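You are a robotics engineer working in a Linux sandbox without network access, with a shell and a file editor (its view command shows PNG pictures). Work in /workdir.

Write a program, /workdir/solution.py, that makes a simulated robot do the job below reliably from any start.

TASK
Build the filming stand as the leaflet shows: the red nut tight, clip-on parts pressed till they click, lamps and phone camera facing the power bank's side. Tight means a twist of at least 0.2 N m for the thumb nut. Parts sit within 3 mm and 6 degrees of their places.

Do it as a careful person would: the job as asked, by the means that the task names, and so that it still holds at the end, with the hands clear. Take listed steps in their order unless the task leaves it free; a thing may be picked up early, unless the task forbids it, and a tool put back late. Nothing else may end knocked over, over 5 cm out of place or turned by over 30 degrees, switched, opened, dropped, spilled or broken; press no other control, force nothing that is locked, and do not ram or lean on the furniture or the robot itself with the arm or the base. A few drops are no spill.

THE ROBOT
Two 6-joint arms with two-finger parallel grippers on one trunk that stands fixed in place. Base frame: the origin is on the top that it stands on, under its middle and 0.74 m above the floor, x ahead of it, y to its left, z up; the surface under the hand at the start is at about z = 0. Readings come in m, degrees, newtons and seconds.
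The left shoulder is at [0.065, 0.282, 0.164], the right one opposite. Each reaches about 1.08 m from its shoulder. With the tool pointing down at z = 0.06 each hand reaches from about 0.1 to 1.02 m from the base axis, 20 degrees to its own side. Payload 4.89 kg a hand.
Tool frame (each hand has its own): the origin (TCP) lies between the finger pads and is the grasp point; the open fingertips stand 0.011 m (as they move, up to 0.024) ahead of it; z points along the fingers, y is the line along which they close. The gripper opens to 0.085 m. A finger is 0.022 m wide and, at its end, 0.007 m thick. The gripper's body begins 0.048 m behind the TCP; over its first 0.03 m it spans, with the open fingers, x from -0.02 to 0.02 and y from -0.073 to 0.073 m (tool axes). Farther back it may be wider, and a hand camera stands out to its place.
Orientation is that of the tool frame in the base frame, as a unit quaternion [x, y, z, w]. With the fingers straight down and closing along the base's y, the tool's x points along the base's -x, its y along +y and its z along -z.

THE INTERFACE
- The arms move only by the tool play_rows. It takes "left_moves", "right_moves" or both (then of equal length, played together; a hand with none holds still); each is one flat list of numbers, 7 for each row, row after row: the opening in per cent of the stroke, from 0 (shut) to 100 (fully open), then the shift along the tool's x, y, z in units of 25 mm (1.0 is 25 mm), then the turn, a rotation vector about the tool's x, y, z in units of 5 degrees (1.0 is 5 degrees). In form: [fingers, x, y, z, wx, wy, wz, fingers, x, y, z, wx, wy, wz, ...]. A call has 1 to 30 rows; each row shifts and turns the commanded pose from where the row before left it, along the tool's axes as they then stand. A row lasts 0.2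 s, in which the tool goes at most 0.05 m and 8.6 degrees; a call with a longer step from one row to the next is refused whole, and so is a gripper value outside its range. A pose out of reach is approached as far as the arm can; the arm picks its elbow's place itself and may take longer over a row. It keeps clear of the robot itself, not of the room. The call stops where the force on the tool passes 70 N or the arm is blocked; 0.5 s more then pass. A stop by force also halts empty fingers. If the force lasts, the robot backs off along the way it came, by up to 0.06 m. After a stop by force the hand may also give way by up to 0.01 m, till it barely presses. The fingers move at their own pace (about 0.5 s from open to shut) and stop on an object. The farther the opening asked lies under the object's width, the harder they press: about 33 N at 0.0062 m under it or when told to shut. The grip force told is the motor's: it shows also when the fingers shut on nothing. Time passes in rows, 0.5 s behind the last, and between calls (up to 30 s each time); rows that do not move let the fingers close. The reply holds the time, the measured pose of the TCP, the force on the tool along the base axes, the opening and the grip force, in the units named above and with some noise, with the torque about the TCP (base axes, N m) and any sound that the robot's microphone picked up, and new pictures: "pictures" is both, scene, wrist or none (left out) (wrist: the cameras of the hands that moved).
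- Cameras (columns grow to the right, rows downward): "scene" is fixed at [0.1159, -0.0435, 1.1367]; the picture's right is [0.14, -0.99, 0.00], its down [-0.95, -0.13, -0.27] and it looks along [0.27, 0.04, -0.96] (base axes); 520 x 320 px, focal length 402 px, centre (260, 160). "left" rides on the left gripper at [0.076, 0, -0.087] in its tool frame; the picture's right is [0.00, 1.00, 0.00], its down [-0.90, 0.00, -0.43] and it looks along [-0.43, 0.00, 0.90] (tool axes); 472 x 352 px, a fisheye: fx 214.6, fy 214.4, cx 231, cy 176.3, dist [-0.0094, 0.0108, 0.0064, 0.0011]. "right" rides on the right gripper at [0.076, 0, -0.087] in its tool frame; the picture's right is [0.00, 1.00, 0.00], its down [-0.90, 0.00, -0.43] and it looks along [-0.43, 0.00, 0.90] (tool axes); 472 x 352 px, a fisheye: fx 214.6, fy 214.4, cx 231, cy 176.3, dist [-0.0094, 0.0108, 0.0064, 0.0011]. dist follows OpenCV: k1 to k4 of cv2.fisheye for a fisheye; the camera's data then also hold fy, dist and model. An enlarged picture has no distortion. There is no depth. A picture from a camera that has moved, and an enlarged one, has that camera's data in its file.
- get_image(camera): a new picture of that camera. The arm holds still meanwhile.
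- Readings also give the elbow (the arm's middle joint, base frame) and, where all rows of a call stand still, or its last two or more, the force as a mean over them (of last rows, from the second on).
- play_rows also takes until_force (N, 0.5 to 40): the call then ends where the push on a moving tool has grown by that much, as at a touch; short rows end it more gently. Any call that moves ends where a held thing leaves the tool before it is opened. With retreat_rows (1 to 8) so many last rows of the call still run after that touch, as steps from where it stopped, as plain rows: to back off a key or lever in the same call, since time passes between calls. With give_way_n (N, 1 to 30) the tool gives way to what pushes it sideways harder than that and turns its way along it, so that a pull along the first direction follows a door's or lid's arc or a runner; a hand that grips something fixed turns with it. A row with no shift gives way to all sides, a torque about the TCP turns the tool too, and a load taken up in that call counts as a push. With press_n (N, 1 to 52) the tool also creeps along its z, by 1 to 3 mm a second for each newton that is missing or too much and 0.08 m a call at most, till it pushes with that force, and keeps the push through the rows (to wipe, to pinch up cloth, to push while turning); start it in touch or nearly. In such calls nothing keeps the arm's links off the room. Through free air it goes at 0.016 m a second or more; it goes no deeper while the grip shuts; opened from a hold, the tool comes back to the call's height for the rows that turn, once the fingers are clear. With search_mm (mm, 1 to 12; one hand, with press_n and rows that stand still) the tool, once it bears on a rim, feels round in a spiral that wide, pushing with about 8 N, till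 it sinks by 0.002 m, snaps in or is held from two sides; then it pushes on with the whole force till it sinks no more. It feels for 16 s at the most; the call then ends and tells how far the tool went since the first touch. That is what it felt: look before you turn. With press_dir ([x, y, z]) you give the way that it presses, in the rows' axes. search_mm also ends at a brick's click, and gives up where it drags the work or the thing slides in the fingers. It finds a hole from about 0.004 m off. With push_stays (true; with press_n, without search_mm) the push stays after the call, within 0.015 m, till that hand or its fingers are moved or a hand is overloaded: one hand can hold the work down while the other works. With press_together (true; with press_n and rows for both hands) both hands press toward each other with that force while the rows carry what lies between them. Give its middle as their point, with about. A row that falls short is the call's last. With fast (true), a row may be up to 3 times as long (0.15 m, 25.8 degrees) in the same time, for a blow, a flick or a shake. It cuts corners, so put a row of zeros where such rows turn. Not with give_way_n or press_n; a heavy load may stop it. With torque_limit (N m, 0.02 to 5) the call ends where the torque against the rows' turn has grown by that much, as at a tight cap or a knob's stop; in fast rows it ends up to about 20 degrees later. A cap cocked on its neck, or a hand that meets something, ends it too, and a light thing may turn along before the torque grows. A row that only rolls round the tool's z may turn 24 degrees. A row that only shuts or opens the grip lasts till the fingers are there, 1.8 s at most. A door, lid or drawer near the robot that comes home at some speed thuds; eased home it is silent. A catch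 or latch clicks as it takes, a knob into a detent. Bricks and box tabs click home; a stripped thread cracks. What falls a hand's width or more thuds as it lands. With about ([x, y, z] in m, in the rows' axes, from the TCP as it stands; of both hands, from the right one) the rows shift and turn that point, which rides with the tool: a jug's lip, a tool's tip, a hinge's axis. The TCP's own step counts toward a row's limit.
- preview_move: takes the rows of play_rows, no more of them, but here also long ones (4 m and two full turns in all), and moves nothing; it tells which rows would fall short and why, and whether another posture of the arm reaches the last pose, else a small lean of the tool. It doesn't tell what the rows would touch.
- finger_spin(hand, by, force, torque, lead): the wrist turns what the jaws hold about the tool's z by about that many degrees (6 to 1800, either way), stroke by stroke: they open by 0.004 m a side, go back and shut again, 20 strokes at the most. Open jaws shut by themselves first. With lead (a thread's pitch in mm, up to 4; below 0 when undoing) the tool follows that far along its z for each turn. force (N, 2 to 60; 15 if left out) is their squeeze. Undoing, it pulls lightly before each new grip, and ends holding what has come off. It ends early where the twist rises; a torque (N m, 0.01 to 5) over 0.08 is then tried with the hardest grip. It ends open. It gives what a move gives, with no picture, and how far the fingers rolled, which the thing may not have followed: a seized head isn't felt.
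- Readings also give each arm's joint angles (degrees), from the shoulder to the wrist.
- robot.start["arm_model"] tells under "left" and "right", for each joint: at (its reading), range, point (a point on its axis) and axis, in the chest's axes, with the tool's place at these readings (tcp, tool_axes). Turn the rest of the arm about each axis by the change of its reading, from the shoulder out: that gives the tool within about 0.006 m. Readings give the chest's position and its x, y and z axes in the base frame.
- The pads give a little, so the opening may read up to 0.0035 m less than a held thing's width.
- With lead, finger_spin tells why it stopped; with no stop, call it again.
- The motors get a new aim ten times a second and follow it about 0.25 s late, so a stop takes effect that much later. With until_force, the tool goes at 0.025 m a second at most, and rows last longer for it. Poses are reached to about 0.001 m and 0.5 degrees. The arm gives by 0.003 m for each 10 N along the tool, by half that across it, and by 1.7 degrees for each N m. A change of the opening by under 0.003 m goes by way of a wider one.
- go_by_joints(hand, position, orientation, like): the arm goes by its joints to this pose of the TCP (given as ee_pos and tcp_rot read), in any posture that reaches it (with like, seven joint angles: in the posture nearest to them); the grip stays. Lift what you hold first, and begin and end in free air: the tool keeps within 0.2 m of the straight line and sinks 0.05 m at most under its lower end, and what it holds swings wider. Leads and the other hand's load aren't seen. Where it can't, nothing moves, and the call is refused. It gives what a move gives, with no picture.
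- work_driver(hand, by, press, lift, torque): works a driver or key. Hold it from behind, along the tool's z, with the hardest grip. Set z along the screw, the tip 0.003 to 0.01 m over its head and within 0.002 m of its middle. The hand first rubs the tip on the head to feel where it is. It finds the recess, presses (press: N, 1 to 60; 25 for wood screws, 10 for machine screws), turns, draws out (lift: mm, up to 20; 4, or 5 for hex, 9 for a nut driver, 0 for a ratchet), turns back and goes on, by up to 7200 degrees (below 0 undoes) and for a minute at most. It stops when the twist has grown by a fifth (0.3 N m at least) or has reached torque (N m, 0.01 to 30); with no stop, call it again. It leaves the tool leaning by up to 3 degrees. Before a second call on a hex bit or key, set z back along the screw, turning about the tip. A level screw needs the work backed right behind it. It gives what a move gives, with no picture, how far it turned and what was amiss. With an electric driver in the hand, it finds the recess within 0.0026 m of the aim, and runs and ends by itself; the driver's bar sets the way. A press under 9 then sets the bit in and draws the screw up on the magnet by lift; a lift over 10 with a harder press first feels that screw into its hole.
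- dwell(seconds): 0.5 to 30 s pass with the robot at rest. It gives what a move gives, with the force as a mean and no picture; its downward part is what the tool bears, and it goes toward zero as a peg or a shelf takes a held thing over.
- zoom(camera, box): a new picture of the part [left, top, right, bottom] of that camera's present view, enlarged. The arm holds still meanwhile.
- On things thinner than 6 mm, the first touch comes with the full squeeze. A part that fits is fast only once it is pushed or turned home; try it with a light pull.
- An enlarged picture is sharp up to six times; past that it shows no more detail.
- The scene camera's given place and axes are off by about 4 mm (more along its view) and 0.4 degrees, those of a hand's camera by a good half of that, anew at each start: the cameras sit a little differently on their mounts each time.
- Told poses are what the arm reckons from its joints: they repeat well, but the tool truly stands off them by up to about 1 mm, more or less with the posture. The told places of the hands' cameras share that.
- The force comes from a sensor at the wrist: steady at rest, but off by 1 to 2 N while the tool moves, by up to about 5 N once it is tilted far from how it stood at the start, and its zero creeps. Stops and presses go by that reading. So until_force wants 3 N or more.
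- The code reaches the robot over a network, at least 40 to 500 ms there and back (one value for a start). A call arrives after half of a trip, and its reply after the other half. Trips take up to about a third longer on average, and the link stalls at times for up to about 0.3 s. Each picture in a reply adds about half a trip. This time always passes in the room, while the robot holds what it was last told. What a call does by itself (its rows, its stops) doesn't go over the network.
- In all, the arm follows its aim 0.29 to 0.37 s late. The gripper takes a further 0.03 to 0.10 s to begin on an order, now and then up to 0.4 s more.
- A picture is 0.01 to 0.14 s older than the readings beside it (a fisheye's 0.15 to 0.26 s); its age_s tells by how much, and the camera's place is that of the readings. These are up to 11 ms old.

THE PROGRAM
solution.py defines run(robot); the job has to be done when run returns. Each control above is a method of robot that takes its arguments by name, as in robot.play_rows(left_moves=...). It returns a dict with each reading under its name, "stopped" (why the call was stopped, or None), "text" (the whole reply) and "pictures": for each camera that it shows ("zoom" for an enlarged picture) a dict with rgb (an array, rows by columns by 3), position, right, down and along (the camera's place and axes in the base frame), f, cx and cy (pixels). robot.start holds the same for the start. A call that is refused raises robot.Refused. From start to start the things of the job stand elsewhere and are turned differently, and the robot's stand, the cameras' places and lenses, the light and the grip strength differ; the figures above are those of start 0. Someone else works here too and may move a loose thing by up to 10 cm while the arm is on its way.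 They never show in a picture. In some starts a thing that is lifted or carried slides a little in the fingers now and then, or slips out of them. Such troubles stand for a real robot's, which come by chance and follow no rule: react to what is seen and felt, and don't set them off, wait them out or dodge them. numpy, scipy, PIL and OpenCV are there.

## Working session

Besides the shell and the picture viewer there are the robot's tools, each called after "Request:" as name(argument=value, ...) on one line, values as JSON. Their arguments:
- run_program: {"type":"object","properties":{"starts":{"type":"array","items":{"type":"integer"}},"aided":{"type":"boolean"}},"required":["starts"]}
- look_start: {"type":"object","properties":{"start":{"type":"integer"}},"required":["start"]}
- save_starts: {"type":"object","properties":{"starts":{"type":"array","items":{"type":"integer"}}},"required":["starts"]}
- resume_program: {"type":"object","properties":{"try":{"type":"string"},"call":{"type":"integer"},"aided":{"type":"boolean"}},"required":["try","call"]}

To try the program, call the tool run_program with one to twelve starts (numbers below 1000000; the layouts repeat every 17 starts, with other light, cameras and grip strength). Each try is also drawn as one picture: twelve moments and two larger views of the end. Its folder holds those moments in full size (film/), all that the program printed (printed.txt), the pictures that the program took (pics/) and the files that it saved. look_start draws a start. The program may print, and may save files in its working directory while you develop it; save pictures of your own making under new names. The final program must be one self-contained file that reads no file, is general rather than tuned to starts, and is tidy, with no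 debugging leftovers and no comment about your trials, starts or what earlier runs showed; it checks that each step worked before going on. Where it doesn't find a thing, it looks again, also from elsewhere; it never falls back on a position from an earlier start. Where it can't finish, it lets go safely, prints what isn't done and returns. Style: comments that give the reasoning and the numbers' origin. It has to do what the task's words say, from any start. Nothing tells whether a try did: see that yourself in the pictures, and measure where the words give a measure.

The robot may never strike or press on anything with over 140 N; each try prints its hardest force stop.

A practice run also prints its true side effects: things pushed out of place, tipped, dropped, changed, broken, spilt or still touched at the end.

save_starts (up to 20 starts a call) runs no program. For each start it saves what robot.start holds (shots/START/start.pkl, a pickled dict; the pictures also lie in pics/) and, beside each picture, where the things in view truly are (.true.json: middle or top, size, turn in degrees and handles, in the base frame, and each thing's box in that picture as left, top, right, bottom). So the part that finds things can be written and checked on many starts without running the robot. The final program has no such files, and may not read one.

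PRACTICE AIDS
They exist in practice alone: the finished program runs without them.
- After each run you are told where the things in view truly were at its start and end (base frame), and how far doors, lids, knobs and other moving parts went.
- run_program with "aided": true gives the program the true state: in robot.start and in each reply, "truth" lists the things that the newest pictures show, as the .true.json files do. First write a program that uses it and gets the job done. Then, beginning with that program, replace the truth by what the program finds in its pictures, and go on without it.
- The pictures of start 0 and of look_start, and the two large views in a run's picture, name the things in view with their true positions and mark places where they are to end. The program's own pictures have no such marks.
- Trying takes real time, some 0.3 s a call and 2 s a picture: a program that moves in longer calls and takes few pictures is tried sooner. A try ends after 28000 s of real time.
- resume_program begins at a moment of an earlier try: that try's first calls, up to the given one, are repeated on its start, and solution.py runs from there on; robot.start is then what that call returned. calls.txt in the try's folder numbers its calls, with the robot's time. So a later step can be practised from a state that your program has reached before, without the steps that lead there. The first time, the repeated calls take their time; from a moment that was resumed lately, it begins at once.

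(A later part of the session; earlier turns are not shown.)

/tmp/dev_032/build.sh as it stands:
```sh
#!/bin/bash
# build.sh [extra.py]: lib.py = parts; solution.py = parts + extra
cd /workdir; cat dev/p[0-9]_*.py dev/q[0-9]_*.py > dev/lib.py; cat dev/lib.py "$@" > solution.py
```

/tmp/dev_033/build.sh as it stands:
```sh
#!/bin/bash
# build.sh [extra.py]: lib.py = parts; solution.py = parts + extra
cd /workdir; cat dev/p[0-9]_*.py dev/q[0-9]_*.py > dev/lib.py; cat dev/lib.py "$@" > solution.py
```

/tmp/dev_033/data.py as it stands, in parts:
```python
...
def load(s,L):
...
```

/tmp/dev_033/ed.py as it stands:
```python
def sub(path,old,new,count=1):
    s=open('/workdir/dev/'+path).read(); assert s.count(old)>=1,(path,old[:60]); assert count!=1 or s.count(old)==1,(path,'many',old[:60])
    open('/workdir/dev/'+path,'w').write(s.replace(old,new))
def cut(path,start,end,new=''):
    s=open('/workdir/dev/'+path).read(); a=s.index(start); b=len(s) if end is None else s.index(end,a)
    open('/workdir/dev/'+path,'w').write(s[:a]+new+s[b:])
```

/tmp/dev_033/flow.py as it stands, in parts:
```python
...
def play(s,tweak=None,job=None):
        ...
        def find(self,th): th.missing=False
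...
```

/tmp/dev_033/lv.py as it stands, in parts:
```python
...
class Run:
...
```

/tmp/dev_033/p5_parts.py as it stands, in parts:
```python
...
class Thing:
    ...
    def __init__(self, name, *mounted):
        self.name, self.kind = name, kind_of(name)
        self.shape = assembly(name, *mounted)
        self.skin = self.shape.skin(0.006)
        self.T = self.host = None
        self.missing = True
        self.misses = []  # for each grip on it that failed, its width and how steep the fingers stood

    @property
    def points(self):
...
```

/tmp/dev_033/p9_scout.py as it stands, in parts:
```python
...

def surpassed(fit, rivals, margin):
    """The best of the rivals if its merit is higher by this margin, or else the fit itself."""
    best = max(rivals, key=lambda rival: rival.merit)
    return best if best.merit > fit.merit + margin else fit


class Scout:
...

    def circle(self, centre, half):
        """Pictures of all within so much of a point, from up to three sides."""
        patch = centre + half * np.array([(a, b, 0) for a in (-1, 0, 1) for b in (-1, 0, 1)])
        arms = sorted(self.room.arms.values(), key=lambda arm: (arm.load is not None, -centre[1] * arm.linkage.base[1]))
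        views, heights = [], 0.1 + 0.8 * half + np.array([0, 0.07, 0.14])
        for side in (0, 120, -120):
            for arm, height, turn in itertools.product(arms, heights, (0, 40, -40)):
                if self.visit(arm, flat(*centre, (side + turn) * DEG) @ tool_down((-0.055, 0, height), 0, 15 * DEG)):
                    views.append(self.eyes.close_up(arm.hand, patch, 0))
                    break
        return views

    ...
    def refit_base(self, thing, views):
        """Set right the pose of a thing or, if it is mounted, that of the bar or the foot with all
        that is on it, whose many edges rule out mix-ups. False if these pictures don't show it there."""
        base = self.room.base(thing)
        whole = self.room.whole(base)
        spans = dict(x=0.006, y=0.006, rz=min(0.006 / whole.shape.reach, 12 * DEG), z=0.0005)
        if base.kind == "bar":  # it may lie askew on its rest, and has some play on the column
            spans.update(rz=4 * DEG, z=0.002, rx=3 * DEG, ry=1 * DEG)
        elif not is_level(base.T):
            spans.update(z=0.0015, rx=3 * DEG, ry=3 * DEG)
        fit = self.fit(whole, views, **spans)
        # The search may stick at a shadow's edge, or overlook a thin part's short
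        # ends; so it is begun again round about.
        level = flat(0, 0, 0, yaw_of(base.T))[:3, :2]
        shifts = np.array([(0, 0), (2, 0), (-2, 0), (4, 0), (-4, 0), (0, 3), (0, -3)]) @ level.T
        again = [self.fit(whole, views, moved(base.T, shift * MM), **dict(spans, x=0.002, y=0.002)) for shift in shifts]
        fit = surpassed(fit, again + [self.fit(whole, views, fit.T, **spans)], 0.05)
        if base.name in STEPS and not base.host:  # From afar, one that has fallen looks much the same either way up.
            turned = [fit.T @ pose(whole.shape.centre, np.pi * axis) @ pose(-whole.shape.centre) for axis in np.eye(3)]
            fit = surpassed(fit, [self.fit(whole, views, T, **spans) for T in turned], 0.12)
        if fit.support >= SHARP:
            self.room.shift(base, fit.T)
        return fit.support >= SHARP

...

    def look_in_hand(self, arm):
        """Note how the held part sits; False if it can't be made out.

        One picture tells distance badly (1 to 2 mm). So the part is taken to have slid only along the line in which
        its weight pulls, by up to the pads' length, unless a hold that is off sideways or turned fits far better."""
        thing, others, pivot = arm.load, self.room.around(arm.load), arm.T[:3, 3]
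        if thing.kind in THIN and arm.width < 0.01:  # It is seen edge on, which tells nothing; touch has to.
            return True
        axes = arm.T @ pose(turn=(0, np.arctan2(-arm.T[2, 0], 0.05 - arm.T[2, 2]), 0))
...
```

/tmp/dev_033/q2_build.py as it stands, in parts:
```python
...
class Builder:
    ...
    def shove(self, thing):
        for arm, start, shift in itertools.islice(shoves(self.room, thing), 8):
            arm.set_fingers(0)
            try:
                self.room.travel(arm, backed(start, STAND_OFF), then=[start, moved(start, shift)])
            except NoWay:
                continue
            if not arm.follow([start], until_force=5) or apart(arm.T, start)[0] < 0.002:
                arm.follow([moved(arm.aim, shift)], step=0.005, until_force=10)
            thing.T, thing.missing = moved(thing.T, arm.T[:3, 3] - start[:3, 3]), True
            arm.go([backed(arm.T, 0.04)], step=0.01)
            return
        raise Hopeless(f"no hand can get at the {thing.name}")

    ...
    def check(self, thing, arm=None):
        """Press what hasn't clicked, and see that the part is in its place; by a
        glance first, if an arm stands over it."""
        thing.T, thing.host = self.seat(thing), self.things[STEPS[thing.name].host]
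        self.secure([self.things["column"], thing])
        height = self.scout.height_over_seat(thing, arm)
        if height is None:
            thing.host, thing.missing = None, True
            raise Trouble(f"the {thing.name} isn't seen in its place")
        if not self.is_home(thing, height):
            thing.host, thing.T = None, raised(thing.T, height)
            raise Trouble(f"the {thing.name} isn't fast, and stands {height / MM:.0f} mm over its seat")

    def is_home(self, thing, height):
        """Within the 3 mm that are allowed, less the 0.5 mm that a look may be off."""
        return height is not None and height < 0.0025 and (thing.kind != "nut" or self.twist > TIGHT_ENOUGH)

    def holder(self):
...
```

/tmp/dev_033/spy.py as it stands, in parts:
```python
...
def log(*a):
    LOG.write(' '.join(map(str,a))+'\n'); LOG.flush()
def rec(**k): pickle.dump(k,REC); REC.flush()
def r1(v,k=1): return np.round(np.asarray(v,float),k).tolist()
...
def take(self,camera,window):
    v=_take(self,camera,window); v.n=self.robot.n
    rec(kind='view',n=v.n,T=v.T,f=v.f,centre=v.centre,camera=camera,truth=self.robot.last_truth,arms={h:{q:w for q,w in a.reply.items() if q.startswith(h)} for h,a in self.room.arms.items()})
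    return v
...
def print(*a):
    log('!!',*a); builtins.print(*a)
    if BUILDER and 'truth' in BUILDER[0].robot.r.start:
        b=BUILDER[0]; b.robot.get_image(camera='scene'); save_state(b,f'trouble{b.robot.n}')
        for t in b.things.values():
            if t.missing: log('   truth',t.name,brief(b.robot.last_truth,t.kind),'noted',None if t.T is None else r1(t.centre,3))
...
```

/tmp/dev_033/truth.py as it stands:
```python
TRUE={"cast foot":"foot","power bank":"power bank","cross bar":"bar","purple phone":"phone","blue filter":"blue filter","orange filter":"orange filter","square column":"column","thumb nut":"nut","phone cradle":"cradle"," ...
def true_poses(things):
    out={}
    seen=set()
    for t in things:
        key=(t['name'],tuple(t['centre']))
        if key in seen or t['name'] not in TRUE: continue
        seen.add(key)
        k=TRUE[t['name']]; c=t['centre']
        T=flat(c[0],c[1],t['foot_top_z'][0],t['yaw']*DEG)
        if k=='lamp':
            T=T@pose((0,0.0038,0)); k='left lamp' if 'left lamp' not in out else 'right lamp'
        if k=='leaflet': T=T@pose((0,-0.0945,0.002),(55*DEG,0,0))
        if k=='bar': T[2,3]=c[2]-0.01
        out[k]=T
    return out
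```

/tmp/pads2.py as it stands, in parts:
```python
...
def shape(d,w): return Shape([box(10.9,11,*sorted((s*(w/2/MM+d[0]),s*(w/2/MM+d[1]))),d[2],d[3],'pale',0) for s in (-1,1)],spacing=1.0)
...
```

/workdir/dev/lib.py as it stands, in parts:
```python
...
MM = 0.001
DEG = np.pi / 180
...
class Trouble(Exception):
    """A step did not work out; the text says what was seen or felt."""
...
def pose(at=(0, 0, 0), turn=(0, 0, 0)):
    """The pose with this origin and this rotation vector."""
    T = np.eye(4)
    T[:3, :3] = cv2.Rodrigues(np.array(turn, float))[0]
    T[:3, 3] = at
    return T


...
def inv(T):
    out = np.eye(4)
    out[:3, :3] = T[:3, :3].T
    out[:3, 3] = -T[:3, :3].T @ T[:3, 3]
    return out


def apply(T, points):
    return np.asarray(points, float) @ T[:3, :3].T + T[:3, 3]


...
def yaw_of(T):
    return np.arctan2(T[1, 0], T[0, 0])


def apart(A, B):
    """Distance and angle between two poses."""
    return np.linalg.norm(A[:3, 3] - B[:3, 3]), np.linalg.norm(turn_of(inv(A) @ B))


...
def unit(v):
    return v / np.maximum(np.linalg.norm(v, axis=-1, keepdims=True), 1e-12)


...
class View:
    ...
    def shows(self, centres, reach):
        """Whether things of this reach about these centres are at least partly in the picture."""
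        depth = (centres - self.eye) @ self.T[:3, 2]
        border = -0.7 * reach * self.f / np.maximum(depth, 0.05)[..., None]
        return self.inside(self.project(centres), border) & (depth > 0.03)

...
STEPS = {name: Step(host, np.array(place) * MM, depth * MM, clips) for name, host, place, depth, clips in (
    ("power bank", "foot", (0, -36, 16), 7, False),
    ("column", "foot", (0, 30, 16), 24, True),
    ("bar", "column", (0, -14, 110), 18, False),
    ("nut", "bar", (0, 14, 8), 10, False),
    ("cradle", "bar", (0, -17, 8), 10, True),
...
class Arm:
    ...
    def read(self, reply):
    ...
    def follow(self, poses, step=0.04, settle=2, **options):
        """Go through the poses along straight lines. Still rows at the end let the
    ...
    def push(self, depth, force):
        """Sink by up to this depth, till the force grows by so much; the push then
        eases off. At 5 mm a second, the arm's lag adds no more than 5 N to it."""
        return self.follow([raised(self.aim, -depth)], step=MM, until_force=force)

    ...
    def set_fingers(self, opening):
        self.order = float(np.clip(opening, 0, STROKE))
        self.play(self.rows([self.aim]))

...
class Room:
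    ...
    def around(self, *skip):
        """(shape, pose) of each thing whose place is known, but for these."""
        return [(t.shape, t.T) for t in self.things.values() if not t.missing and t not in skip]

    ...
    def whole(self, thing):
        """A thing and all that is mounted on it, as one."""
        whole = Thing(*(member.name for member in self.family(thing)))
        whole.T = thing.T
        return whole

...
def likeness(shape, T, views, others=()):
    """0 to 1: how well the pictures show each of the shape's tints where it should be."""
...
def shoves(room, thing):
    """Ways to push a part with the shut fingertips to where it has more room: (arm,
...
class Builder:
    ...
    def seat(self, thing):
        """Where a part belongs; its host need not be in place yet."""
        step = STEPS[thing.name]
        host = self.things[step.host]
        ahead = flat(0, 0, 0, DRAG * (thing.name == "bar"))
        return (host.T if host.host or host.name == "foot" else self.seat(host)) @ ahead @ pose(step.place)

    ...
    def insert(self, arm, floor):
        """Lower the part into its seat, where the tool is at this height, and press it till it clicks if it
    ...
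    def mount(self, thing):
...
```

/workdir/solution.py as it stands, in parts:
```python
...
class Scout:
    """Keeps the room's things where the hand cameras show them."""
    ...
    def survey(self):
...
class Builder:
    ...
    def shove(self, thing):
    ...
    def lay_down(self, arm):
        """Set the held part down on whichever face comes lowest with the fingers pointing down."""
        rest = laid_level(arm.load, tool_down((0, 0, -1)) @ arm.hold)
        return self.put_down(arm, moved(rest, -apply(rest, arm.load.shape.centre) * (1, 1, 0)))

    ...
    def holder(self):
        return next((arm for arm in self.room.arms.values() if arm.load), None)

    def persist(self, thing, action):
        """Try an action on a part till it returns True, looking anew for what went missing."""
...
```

```bash
cd /workdir; awk '/== column/,/== cradle/' runs/033_start122/log.txt | grep -v "look" | cut -c1-210 | head -60; awk '/== bar/,/== microphone/' runs/033_start122/log.txt | grep "look" | grep -v "180\.\|179\." | awk 'NR%3==0' | cut -c1-130 | head -50
```

```text
== column call 148 609s clicks 0
  picked column left tilt 0/0 firm #160 w35.7 F[0.0, -0.6, 0.2]
   #181 t342 l {'until_force': 3.5} p[199.4, -69.0, 158.1] F[-0.3, -0.3, -0.1] M[-0.04, 0.07, 0.01] w35.7 stopped in row 8: touch 
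   #197 t375 l  p[199.0, -68.9, 137.2] F[0.4, -0.4, 2.5] M[-0.09, 0.08, -0.01] w35.7  ['snap']
  inserted: left 0.0 off [-0.5, -0.3, -0.5] [-0.1, 0.1, -0.2]
== bar call 202 720s clicks 1
  picked bar right tilt 0/3 firm #219 w56.0 F[0.0, -1.4, 0.4]
  inserted: left 0.8 off [-0.6, -0.2, 0.9] [0.0, 0.0, 0.0]
== nut call 256 835s clicks 1
  picked nut left tilt 0/0 firm #272 w25.9 F[0.1, -0.4, 0.2]
   #292 t549 l {'until_force': 3.5} p[200.3, -68.5, 169.7] F[-0.4, -0.6, 0.3] M[0.04, -0.01, 0.02] w25.9 stopped in row 4: touch 
  inserted: left 6.2 off [-0.3, -0.3, 6.2] [-0.0, -0.1, 0.1]
   #336 t684 l {'torque_limit': 0.08} p[200.1, -68.2, 163.6] F[0.1, 1.5, 0.5] M[0.01, -0.08, -0.09] w26.9 stopped in row 6: the torque grew by the amount asked 
   #354 t711 l  p[199.5, -68.9, 163.5] F[0.3, 0.6, -0.1] M[0.06, 0.01, 0.0] w25.9  ['pop']
   #361 t722 l  p[199.7, -68.4, 163.5] F[0.3, 0.7, 0.2] M[-0.02, 0.04, -0.08] w26.2  ['snap']
   #362 t723 l {'until_force': 7} p[199.7, -68.4, 163.5] F[0.4, 0.7, 0.2] M[-0.06, 0.08, -0.01] w26.2 stopped in row 4: touch 
  twist 0.26 363
== cradle call 367 1178s clicks 1
  look78 bar: [-1.3, 1.4, 1.9] [0.4, 0.2, 0.0] score 0.88 sup 0.85 seen 0.84 f1250
  look81 bar: [-4.6, 1.4, 2.0] [0.4, 0.1, 0.0] score 0.78 sup 0.23 seen 0.84 f1250
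  look84 bar: [-1.5, 1.4, 2.2] [0.3, 0.1, 0.0] score 0.88 sup 0.86 seen 0.83 f1250
  look90 foot+: [-0.2, 0.2, -0.2] [0.0, 0.0, -0.6] score 0.74 sup 0.71 seen 0.40 f1288
  look93 foot+: [4.0, 0.2, -0.2] [0.0, 0.0, -0.6] score 0.43 sup 0.12 seen 0.41 f1288
  look96 foot+: [-0.1, 0.1, -0.3] [0.0, 0.0, -0.6] score 0.74 sup 0.71 seen 0.40 f1288
  look99 bar: [-0.2, 0.3, 0.5] [0.5, -0.0, -0.0] score 0.87 sup 0.85 seen 0.80 f1246
  look102 bar: [-0.3, 0.3, 0.5] [0.5, -0.1, -0.0] score 0.87 sup 0.87 seen 0.80 f1246
  look105 bar: [-0.2, 0.3, 0.5] [0.4, -0.0, -0.0] score 0.87 sup 0.85 seen 0.80 f1246
  look108 bar: [0.1, 0.0, 0.1] [0.1, 0.0, 0.0] score 0.86 sup 0.78 seen 0.80 f1246
  look111 nut: [0.3, -1.2, -0.0] [0.0, 0.0, 0.0] score 0.83 sup 0.82 seen 1.00 f1395
  look114 nut: [-3.1, -0.8, 0.0] [0.0, 0.0, 0.0] score 0.30 sup 0.26 seen 1.00 f1395
  look117 nut: [0.2, -1.2, 0.1] [0.0, 0.0, 0.0] score 0.83 sup 0.82 seen 1.00 f1395
  look123 bar: [0.5, -0.4, 0.3] [1.0, -0.3, 0.2] score 0.78 sup 0.74 seen 0.62 f1011
  look126 bar: [0.8, -0.3, 0.4] [1.0, -0.2, 0.2] score 0.78 sup 0.68 seen 0.62 f1011
  look129 bar: [0.5, -0.4, 0.3] [1.0, -0.3, 0.2] score 0.78 sup 0.74 seen 0.63 f1011
  look132 bar+: [-0.7, 0.5, -0.3] [-1.4, -0.1, -3.3] score 0.85 sup 0.82 seen 0.25 f1395
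  look135 bar+: [3.5, 0.4, -0.2] [-0.9, -0.2, -3.1] score 0.62 sup 0.06 seen 0.27 f1395
  look138 bar+: [-0.5, -0.1, -1.4] [-1.1, -0.2, -3.3] score 0.77 sup 0.74 seen 0.25 f1395
  look141 cradle: [-1.2, -0.5, 0.2] [0.0, 0.0, -0.1] score 0.95 sup 0.91 seen 1.00 f1048
  look144 cradle: [-1.2, -0.5, 0.1] [0.0, 0.0, -0.1] score 0.95 sup 0.90 seen 1.00 f1048
  look147 cradle: [0.1, 4.9, 0.0] [0.0, 0.0, -0.1] score 0.41 sup 0.25 seen 0.94 f1048
  look153 cradle held: True [0.6, -0.0, -0.9] [0.0, -0.0, -0.0] score 0.91 sup 0.96 seen 0.71 fit 2/10
  look156 bar+: [-0.1, -0.2, -1.6] [0.9, 0.5, -0.2] score 0.81 sup 0.63 seen 0.63 f1138
  look159 bar+: [-0.9, -0.3, -1.6] [0.8, 0.5, -0.2] score 0.81 sup 0.66 seen 0.62 f1138
  look162 bar+: [-0.3, -0.1, -1.9] [1.1, 0.6, -0.1] score 0.81 sup 0.65 seen 0.63 f1138
  look165 bar+: [0.6, -0.0, -0.4] [-0.8, 0.0, 0.1] score 0.87 sup 0.75 seen 0.39 f1048
  look168 bar+: [-0.4, -0.2, 0.5] [-1.0, 0.1, 0.1] score 0.85 sup 0.67 seen 0.39 f1048
  look171 bar+: [0.1, -0.3, 0.8] [-1.2, 0.0, 0.1] score 0.88 sup 0.81 seen 0.39 f1048
```

```bash
cd /workdir; export OMP_NUM_THREADS=1 OPENBLAS_NUM_THREADS=1; cat > /tmp/a.py <<'E'
import sys,pickle,glob,re; sys.path.insert(0,'/workdir/dev')
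from lib import *
for d in sorted(glob.glob('runs/03[013]_start*')):
    try: log=open(d+'/log.txt').read()
    except Exception: continue
    m=re.search(r'twist ([\d.]+) (\d+)\n(.*)',log,re.S)
    if not m: continue
    n=int(m[2]); recs=[]; f=open(d+'/rec.pkl','rb')
    while True:
        try: recs.append(pickle.load(f))
        except Exception: break
    mv=[r for r in recs if r['kind']=='move' and n-40<=r['n']<=n]
    tw=lambda r: np.array(r['M'])@-Rotation.from_quat(r['rot']).as_matrix()[:,2]
    yaw=lambda r: yaw_of(pose(r['pos'],Rotation.from_quat(r['rot']).as_rotvec()))/DEG
    zero=tw(mv[-1])
    tr=[(r['n'],[t for t in r['truth']]) for r in recs if r['kind']=='view' and r['n']>n]
    def get(name):
        out=[t['yaw'] for _,ts in tr for t in ts if t['name']==name]; return out
    fy=get('cast foot'); by=get('cross bar'); cy=get('square column')
    w=lambda a,s:(a+s/2)%s-s/2
    print(d[5:],m[1],'tw',[round(tw(r)-zero,2) for r in mv[-6:-1]],'w',[round(r['w']/MM,1) for r in mv[-5:-1]],'dyaw',round(w(yaw(mv[-3])-yaw(mv[-4]),360),1),'snap@',[r['n']-n for r in mv if r['heard']],'bar',w(by[0]-fy[0],360),w(by[-1]-fy[-1],360),'col',w(cy[0]-fy[0],90),w(cy[-1]-fy[-1],90))
E
timeout 250 python3 /tmp/a.py 2>&1 | sed 's/np.float64//g' | cut -c1-220 | tail -40
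```

```text
030_start100 0.26 tw [(0.08), (0.18), (0.26), (0.02), (0.01)] w [26.0, 26.0, 26.0, 26.0] dyaw 2.2 snap@ [-5, -1] bar 0.0 0.0 col 0.0 0.0
030_start101 0.27 tw [(0.21), (0.24), (0.27), (0.02), (0.02)] w [26.0, 26.0, 26.0, 26.0] dyaw 2.2 snap@ [-4, -1] bar -1.0 -1.0 col 0.0 0.0
030_start93 0.26 tw [(0.19), (0.2), (0.25), (0.0), (0.01)] w [26.5, 26.5, 26.5, 26.5] dyaw 2.0 snap@ [-11, -7, -6, -1] bar 1.0 1.0 col 0.0 0.0
030_start94 0.28 tw [(0.22), (0.28), (0.31), (0.02), (0.02)] w [26.4, 26.4, 26.4, 26.4] dyaw 1.6 snap@ [-15, -11, -8, -1] bar -1.0 -1.0 col -1.0 -1.0
030_start95 0.25 tw [(0.2), (0.2), (0.25), (0.01), (0.01)] w [26.0, 26.0, 26.0, 26.0] dyaw 2.0 snap@ [-7, -1] bar 0.0 0.0 col 0.0 0.0
030_start96 0.25 tw [(0.17), (0.23), (0.24), (0.01), (0.0)] w [26.2, 26.2, 26.2, 26.2] dyaw 2.0 snap@ [-17, -1] bar -1.0 -1.0 col 0.0 0.0
030_start97 0.26 tw [(0.24), (0.23), (0.26), (0.0), (-0.0)] w [26.0, 26.0, 26.0, 26.0] dyaw 2.0 snap@ [-13, -9, -8, -1] bar 0.0 0.0 col 0.0 0.0
030_start98 0.29 tw [(0.23), (0.23), (0.29), (0.01), (0.02)] w [25.9, 25.9, 25.9, 25.9] dyaw 1.8 snap@ [-21, -17, -8, -4, -2, -1] bar -1.0 -1.0 col 0.0 0.0
031_start102 0.25 tw [(0.19), (0.22), (0.25), (0.01), (-0.0)] w [26.9, 26.9, 26.9, 26.9] dyaw 1.9 snap@ [-6, -1] bar -1.0 0.0 col -1.0 0.0
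031_start103 0.27 tw [(0.19), (0.25), (0.27), (-0.02), (-0.01)] w [26.0, 26.0, 26.0, 26.0] dyaw 1.9 snap@ [-7, -6, -2, -1] bar 0.0 0.0 col 0.0 0.0
031_start104 0.26 tw [(0.17), (0.2), (0.25), (-0.01), (0.0)] w [25.9, 25.9, 25.9, 25.9] dyaw 2.1 snap@ [-17, -13, -7, -1] bar 0.0 0.0 col 0.0 0.0
031_start105 0.27 tw [(0.16), (0.22), (0.27), (-0.02), (0.03)] w [26.5, 26.5, 26.5, 26.5] dyaw 2.0 snap@ [-28, -24, -22, -1] bar 0.0 0.0 col 0.0 0.0
031_start106 0.26 tw [(0.16), (0.22), (0.26), (-0.01), (0.01)] w [26.8, 26.8, 26.8, 26.8] dyaw 2.2 snap@ [-14, -10, -7, -1] bar 1.0 1.0 col 0.0 0.0
031_start107 0.27 tw [(0.18), (0.23), (0.26), (-0.03), (0.03)] w [26.0, 26.0, 26.0, 26.0] dyaw 1.9 snap@ [-13, -1] bar 0.0 -1.0 col 0.0 0.0
031_start108 0.30 tw [(0.21), (0.21), (0.31), (-0.01), (0.02)] w [26.0, 26.0, 26.0, 26.0] dyaw 2.0 snap@ [-18, -17, -13, -12, -9, -7, -2, -1] bar 0.0 0.0 col 0.0 0.0
031_start109 0.29 tw [(0.22), (0.25), (0.31), (0.0), (0.02)] w [26.4, 26.4, 26.4, 26.4] dyaw 2.0 snap@ [-13, -9, -8, -1] bar 0.0 0.0 col 0.0 0.0
033_start118 0.29 tw [(0.24), (0.27), (0.32), (-0.01), (0.0)] w [26.0, 26.0, 26.0, 26.0] dyaw 2.0 snap@ [-8, -1] bar -1.0 0.0 col 0.0 0.0
033_start119 0.27 tw [(0.21), (0.24), (0.28), (0.0), (0.01)] w [26.9, 26.9, 26.9, 26.9] dyaw 1.8 snap@ [-7, -1] bar 0.0 0.0 col 0.0 0.0
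033_start120 0.27 tw [(0.22), (0.24), (0.27), (-0.0), (0.05)] w [26.4, 26.4, 26.4, 26.4] dyaw 2.0 snap@ [-18, -14, -9, -1] bar 0.0 -1.0 col 0.0 0.0
033_start121 0.28 tw [(0.15), (0.18), (0.25), (-0.01), (0.06)] w [26.4, 26.4, 26.4, 26.4] dyaw 2.0 snap@ [-11, -7, -6, -1] bar 1.0 1.0 col 0.0 0.0
033_start122 0.26 tw [(0.23), (0.26), (0.28), (-0.08), (-0.01)] w [26.2, 26.2, 26.2, 26.2] dyaw 1.8 snap@ [-9, -2] bar -2.0 -2.0 col -1.0 -1.0
033_start123 0.23 tw [(0.19), (0.19), (0.09), (-0.0), (-0.02)] w [26.6, 26.3, 26.3, 26.3] dyaw 2.3 snap@ [-38, -34, -29, -1] bar 0.0 0.0 col 1.0 1.0
033_start124 0.27 tw [(0.19), (0.25), (0.28), (-0.0), (0.0)] w [26.7, 26.7, 26.7, 26.7] dyaw 1.9 snap@ [-17, -13, -2, -1] bar 0.0 0.0 col 0.0 0.0
033_start132 0.26 tw [(0.21), (0.24), (0.26), (0.01), (0.01)] w [26.5, 26.5, 26.5, 26.5] dyaw 2.0 snap@ [-7, -1] bar -1.0 -1.0 col 0.0 0.0
```

```bash
cd /workdir; export OMP_NUM_THREADS=1 OPENBLAS_NUM_THREADS=1; cat > /tmp/e.py <<'E'
import sys; sys.path.insert(0,'/workdir/dev')
from ed import *
sub('p9_scout.py','''def surpassed(''','''def overturned(shape, T):
    """The pose after half a turn about each of the shape's own axes."""
    return [T @ pose(shape.centre, np.pi * axis) @ pose(-shape.centre) for axis in np.eye(3)]


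def surpassed(''')
sub('p9_scout.py','''            turned = [fit.T @ pose(whole.shape.centre, np.pi * axis) @ pose(-whole.shape.centre) for axis in np.eye(3)]
            fit = surpassed(fit, [self.fit(whole, views, T, **spans) for T in turned], 0.12)
''','''            fit = surpassed(fit, [self.fit(whole, views, T, **spans) for T in overturned(whole.shape, fit.T)], 0.12)
''')
sub('p9_scout.py','''    def circle(self, centre, half):
        """Pictures of all within so much of a point, from up to three sides."""''','''    def circle(self, centre, half, sides=(0, 120, -120)):
        """Pictures of all within so much of a point, from those of these sides (degrees) that a hand gets to."""''')
sub('p9_scout.py','''        for side in (0, 120, -120):
''','''        for side in sides:
''')
sub('p9_scout.py','''    def look_in_hand(self, arm):''','''    def facing(self, phone):
        """The phone's noted pose or, where a look for its lenses says so, that pose turned round or over.
        Its outline is the same all four ways, and lying screen up it shows nothing that tells top from bottom."""
        views, others = self.circle(phone.centre, 0.07, [yaw_of(phone.T) / DEG + 90]), self.room.around(phone)
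        # The true pose gets about 0.85 and the others about 0.5.
        return max([phone.T] + overturned(phone.shape, phone.T),
                   key=lambda T: likeness(phone.shape, T, views, others) + 0.12 * (T is phone.T))

    def look_in_hand(self, arm):''')
sub('q2_build.py','''            raise Trouble(f"the {thing.name} isn't fast, and stands {height / MM:.0f} mm over its seat")
''','''            raise Trouble(f"the {thing.name} isn't fast, and stands {height / MM:.0f} mm over its seat")
        seen = self.scout.facing(thing) if thing.kind == "phone" else thing.T
        if seen is not thing.T:
            thing.host, thing.T = None, seen
            raise Trouble("the phone's lenses aren't at its top on the power bank's side")
''')
sub('q2_build.py','''        for arm, start, shift in itertools.islice(shoves(self.room, thing), 8):
            arm.set_fingers(0)''','''        """Push a part along the table; each time that this is needed again, the next best way comes first."""
        ways = collections.deque(itertools.islice(shoves(self.room, thing), 8))
        ways.rotate(-thing.shoved)
        thing.shoved += 1
        for arm, start, shift in ways:
            arm.set_fingers(0)''')
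sub('q2_build.py','''            if not arm.follow([start], until_force=5) or apart(arm.T, start)[0] < 0.002:
                arm.follow(''','''            if not arm.follow([start], until_force=5) or apart(arm.T, start)[0] < 0.002:
                # The fingertips feel for the table, or else they might pass over a 3 mm filter.
                arm.push(0.01, 3.5)
                arm.follow(''')
sub('p5_parts.py','''        self.misses = []  # for each grip on it that failed, its width and how steep the fingers stood
''','''        self.misses = []  # for each grip on it that failed, its width and how steep the fingers stood
        self.shoved = 0   # how often it had to be pushed into the open
''')
E
python3 /tmp/e.py; dev/build.sh; cat > /tmp/a.py <<'E'
import sys,glob; sys.path.insert(0,'/workdir/dev')
from lv import *
# likeness of the four flips in every single picture of the phone that shows its lens side at 20 degrees or more
for d in sorted(glob.glob('runs/033_start*'))[:6]:
    R=Run(d); seen=set(); out=[]
    for r in [s for s in R.spots if s['name']=='phone'][:1]:
        th,views=R.load(r); T=r['after']
        for v in views:
            e=unit(apply(inv(T),v.eye)-th.shape.centre)
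            if v.shows(apply(T,th.shape.centre),0.0) and abs(e[1])>0.3:
                out.append((round(e[1],2),[round(float(likeness(th.shape,S,[v],R.room.around(th))),2) for S in [T]+overturned(th.shape,T)]))
    print(d,out)
E
timeout 250 python3 /tmp/a.py 2>&1 | sed 's/np.float64//g' | cut -c1-420 | tail -40
```

```text
runs/033_start118 [((-0.41), [0.88, 0.52, 0.7, 0.52])]
runs/033_start119 [((-0.4), [0.92, 0.53, 0.57, 0.53])]
runs/033_start120 [((-0.41), [0.91, 0.54, 0.62, 0.54])]
runs/033_start121 [((-0.38), [0.9, 0.53, 0.59, 0.53])]
runs/033_start122 [((-0.34), [0.9, 0.52, 0.66, 0.52])]
runs/033_start123 [((-0.46), [0.78, 0.49, 0.48, 0.49])]
```

```bash
cd /workdir; cat dev/recover.py | head -c 5000; echo ------; cat dev/flow.py | head -c 6000; sed -n '/def save_state/,$p' dev/spy.py | head -c 2500
```

```text
"""recover.py first last [part]: offline recovery from a random fall"""
import sys; sys.path.insert(0,'/workdir/dev')
from flow import *
def case(seed,only=None):
    rng=np.random.default_rng(seed); names=list(STEPS); name=only or names[seed%12]
    def job(b,truth,notes):
        room=b.room; room.least_swing={}
        for n,T in truth.items(): room.shift(room.things[n],T)
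        for n in names[:names.index(name)]:
            t=room.things[n]; t.T=b.seat(t); t.host=room.things[STEPS[n].host]
        th=room.things[name]; a,c=th.centre[:2],b.seat(th)[:2,3]
        for k in range(2000):
            R=Rotation.create_group('O')[int(rng.integers(24))]
            T=laid_level(th,pose((0,0,-1),(Rotation.from_rotvec((0,0,rng.uniform(0,6.28)))*R).as_rotvec()))
            p=apply(T,th.skin); size=np.ptp(p,axis=0)
            if size[2]>1.3*np.sort(th.shape.high-th.shape.low)[1] or th.kind in THIN and size[2]>0.012 or name=='bar' and size[2]>0.03: continue
            if th.shape.round.all() and abs(T[2,2])<0.9: T=T@flat(0,0,0,np.arctan2(T[2,1],T[2,0]))
            at=a+rng.random()*(c-a)+rng.normal(0,float(os.environ.get('SIG',0.05)),2); T=moved(T,(*(at-apply(T,th.shape.centre)[:2]),0)); p=apply(T,th.skin)
            if min(shape_gap(s,W,p) for s,W in room.around(th)+POST)>0.001 and np.hypot(p[:,0]-.06,abs(p[:,1])-.42).min()>0.08 and p[:,0].min()>0 and p[:,0].max()<0.8 and p[:,0].mean()<0.72 and abs(p[:,1].mean())<0.58: break
        room.shift(th,T); near=min((shape_gap(t.shape,t.T,p),t.name) for t in room.things.values() if t is not th)
        notes.append(f'#{seed} [{name} up{np.round(T[2,:3]).astype(int).tolist()} at {np.round(th.centre[:2],2)} {near[1]} {near[0]/MM:.0f}]')
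        b.mount(th)
    return play(seed%17,job=job)
if __name__=='__main__':
    for seed in range(int(sys.argv[1]),int(sys.argv[2])): case(seed,*sys.argv[3:])
------
"""Whole job offline: kinematics only, vision and contact stubbed. flow.py layouts... (>=100: random layouts)"""
import sys,time,pickle,traceback; sys.path.insert(0,'/workdir/dev')
import lib as L, fake, numpy as np
from lib import *
import os; PRESS=os.environ.get("PRESS")
LAY=pickle.load(open('/workdir/dev/layouts.pkl','rb'))
def layout(s):
    if s<100: return dict(LAY[s])
    rng=np.random.default_rng(s); base=dict(LAY[s%17]); out={n:base[n] for n in ('leaflet','bar','bar rest','block','phone','blue filter','orange filter')}
    th={n:Thing(n) for n in NAMES}
    for n in ['foot']+[n for n in base if n not in out and n!='foot']:
        for k in range(5000):
            T=flat(rng.uniform(.15,.35),rng.uniform(-.1,.1),0,rng.uniform(-3.14,3.14)) if n=='foot' else flat(rng.uniform(.1,.56),rng.uniform(-.48,.48),0,rng.uniform(-3.14,3.14))
            pts=np.vstack([apply(W,th[m].skin) for m,W in out.items()]+[apply(W,sh.skin(.01)) for sh,W in POST[:1]])*(1,1,0)+(0,0,.002)
            p=apply(T,th[n].skin)
            if shape_gap(th[n].shape,T,pts,within=.05)>(0.02 if k<2000 else 0.005) and np.hypot(p[:,0]-.06,abs(p[:,1])-.42).min()>(0.24 if n=='column' else 0.095): break
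        out[n]=T
    return out
def play(s,tweak=None,job=None):
    robot=fake.Fake(s%17,L); truth=layout(s); notes=[]
    if tweak: tweak(truth)
    class S(Scout):
        def spot(self,th,views,area,fallen=False): self.room.shift(th,truth[th.name]); return True
        def height_over_seat(self,*a,**k): return 0.0
        def review(self,*a): pass
        def find(self,th): th.missing=False
        def look(self,*a): return []
        def confirm(self,*a): return True
        def look_in_hand(self,arm): return True
    class B(Builder):
        def grasp(self,arm,th,grip):
            notes.append(f'{th.name[:6]}:{arm.hand[0]}{grip.width/MM:.0f}'+(f'/{np.arccos(-grip.G[2,2])/DEG:.0f}' if grip.G[2,2]>-.999 else '')+'?'*(not grip.firm))
            robot.width[arm.hand]=grip.width; Builder.grasp(self,arm,th,grip)
        def let_go(self,arm,*a): L.Builder.let_go(arm,*a); robot.width[arm.hand]=0
        def insert(self,arm,floor): arm.follow([raised(arm.aim,floor-arm.T[2,3])]); return 0.0
        def screw_down(self,arm,home): return 1
        def secure(self,s):
            if PRESS: self.press(s[0],0) if s[0].host else 0; self.press(s[1],0) if STEPS[s[1].name].clips else 0
            return True
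        def sink(self,*a): notes.append("p")
        def put_down(self,arm,*a):
            notes.append('DOWN'); push=arm.push; arm.push=lambda d,f: push(0.008,f); r=Builder.put_down(self,arm,*a); del arm.push; return r
    L.print=lambda *a: notes.append('!!'+' '.join(map(str,a)))
    b=B(robot); b.scout=S(b.room); b.scout.eyes.calibrate=lambda *a: True; t0=time.time()
    try: job(b,truth,notes) if job else (b.build(),[b.stand_clear(a) for a in b.room.arms.values()])
    except Trouble as e: notes.append(f'*** {e}')
    except Exception: notes.append(traceback.format_exc())
    print(s,f'{time.time()-t0:.0f}s calls {robot.calls}',' '.join(notes),flush=True)
    return b
if __name__=='__main__':
    for s in map(int,sys.argv[1:]): play(s)
def save_state(b,name):
    room=b.room
    pickle.dump(dict(scene_state(room),mounts=b.scout.eyes.mounts,call=b.robot.n,sounds=room.sounds,twist=b.twist,
        start={k:v for k,v in b.robot.start.items() if k!='pictures'}|{'pictures':{c:dict(p,rgb=np.zeros_like(p['rgb'])) for c,p in b.robot.start['pictures'].items()}},
        arms={h:(a.order,a.load and a.load.name,a.hold,a.width,a.tries,a.trail) for h,a in room.arms.items()}),open(f'state_{name}.pkl','wb'))
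def begin(robot):
    """a Builder, restored from STATE if this is a resumed try"""
    robot=Spy(robot)
    if 'STATE' not in globals():
        BUILDER.append(Builder(robot)); return BUILDER[0]
    import base64,zlib
    st=pickle.loads(zlib.decompress(base64.b64decode(STATE))); robot.start=st['start']; robot.n=st['call']; rec(kind='start',start=st['start'])
    b=Builder(robot); room=b.room; room.least_swing={}; BUILDER.append(b)
    now=robot.dwell(seconds=0.5)
    for k,t in room.things.items(): t.T=st['T'][k]; t.host=room.things.get(st['host'][k]); t.missing=st['missing'][k]
    for h,a in room.arms.items():
        a.order,load,a.hold,a.width,a.tries,a.trail=(*st['arms'][h],2,[])[:6]; a.load=room.things.get(load); a.read(now); a.aim=a.T
    room.sounds[:]=st['sounds'] if isinstance(st['sounds'],list) else sum(st['sounds'].values(),[]); b.twist=st.get('twist',0.25*bool(st['host']['nut']))
    b.scout.eyes.mounts.update(st['mounts']); b.scout.survey=lambda: None
    return b
```

```bash
cd /workdir; export OMP_NUM_THREADS=1 OPENBLAS_NUM_THREADS=1; cat > dev/flipped.py <<'E'
"""flipped.py first last: offline, the phone stands the wrong way in the cradle of a finished stand"""
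import sys; sys.path.insert(0,'/workdir/dev')
from flow import *
def case(seed):
    def job(b,truth,notes):
        room=b.room; room.least_swing={}
        for n,T in truth.items(): room.shift(room.things[n],T)
        for n in STEPS:
            t=room.things[n]; t.T=b.seat(t); t.host=room.things[STEPS[n].host]
        th=room.things['phone']; th.host=None; k=1 if seed<17 else (0,2)[seed%2]; th.T=overturned(th.shape,th.T)[k]; notes.append(f'flip {k}')
        def facing(p):
            b.scout.eyes.close_up=lambda *a: 1
            notes.append('views %d'%len(b.scout.circle(p.centre,0.07,[yaw_of(p.T)/DEG+90]))); return p.T
        b.scout.facing=facing
        b.mount(th)
    return play(seed%17,job=job)
for seed in range(int(sys.argv[1]),int(sys.argv[2])): case(seed)
E
sed -i 's/        def review(self,\*a): pass/        def review(self,*a): pass\n        def facing(self,p): return p.T/' dev/flow.py
(timeout 270 python3 dev/flipped.py 0 12 > /tmp/f1.txt 2>&1 &) ; timeout 270 python3 dev/flipped.py 12 24 > /tmp/f2.txt 2>&1; sleep 5; cut -c1-250 /tmp/f1.txt /tmp/f2.txt | head -60
```

```text
0 12s calls 50 flip 1 phone:r8/180? phone:l8 views 1
1 12s calls 52 flip 1 phone:r8/180? phone:l8 views 1
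2 12s calls 50 flip 1 phone:l8/180? phone:r8 views 1
3 12s calls 50 flip 1 phone:l8/180? phone:r8 views 1
4 12s calls 51 flip 1 phone:l8/180? phone:r8 views 1
5 13s calls 54 flip 1 phone:l8/180? phone:r8 views 1
6 12s calls 53 flip 1 phone:r8/180? phone:l8 views 1
7 12s calls 51 flip 1 phone:l8/180? phone:r8 views 1
12 12s calls 53 flip 1 phone:l8/180? phone:r8 views 1
13 10s calls 50 flip 1 phone:r8/180? phone:l8 views 1
14 12s calls 50 flip 1 phone:l8/180? phone:r8 views 1
15 12s calls 52 flip 1 phone:l8/180? phone:r8 views 1
16 12s calls 54 flip 1 phone:l8/180? phone:r8 views 1
0 0s calls 29 flip 2 phone:l8 views 1
1 12s calls 54 flip 0 phone:r8/180? phone:l8 views 1
2 0s calls 30 flip 2 phone:r8 views 1
3 12s calls 56 flip 0 phone:r8/180? phone:l8 views 1
4 0s calls 29 flip 2 phone:r8 views 1
5 12s calls 50 flip 0 phone:r8/180? phone:l8 views 1
6 0s calls 29 flip 2 phone:r8 views 1
```

```bash
cd /workdir; export OMP_NUM_THREADS=1 OPENBLAS_NUM_THREADS=1; cat > dev/x_flip.py <<'E'
# shove a flat filter; mount the phone upside down on purpose
def build(b):
    b.scout.survey(); th=b.things['blue filter']
    try:
        def lay():
            arm=b.holder() or b.take(th)
            return b.lay_down(arm)
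        b.persist(th,lay); b.scout.find(th)
        for k in range(2):
            before=th.centre; VERBOSE[0]=True; b.shove(th); VERBOSE[0]=False; noted=th.centre; b.scout.find(th)
            log('SHOVED',r1(before,3),'noted',r1(noted,3),'found',r1(th.centre,3))
    except Trouble as e: log('SHOVE FAILED',e)
    for name in ('column','bar','nut','cradle'): b.mount(b.things[name])
    th=b.things['phone']; th.T=overturned(th.shape,th.T)[1]; b.mount(th)
Builder.build=build
_facing=Scout.facing; _likeness=likeness
def facing(self,phone):
    global likeness
    def likeness(*a): v=_likeness(*a); log('  facing',round(float(v),2),len(a[2])); return v
    try: return _facing(self,phone)
    finally: likeness=_likeness
Scout.facing=facing
E
dev/build.sh dev/truth.py dev/spy.py dev/x_run.py dev/x_flip.py; python3 -c "import ast;ast.parse(open('solution.py').read())" && timeout 100 python3 dev/flow.py 3 | cut -c1-300
```

```text
3 7s calls 340 power :r44 column:l36 bar:r56 nut:l27 cradle:l20/15 microp:r16 left l:l54 right :r54 windsh:r32 blue f:l3 orange:l3 phone:l8
```

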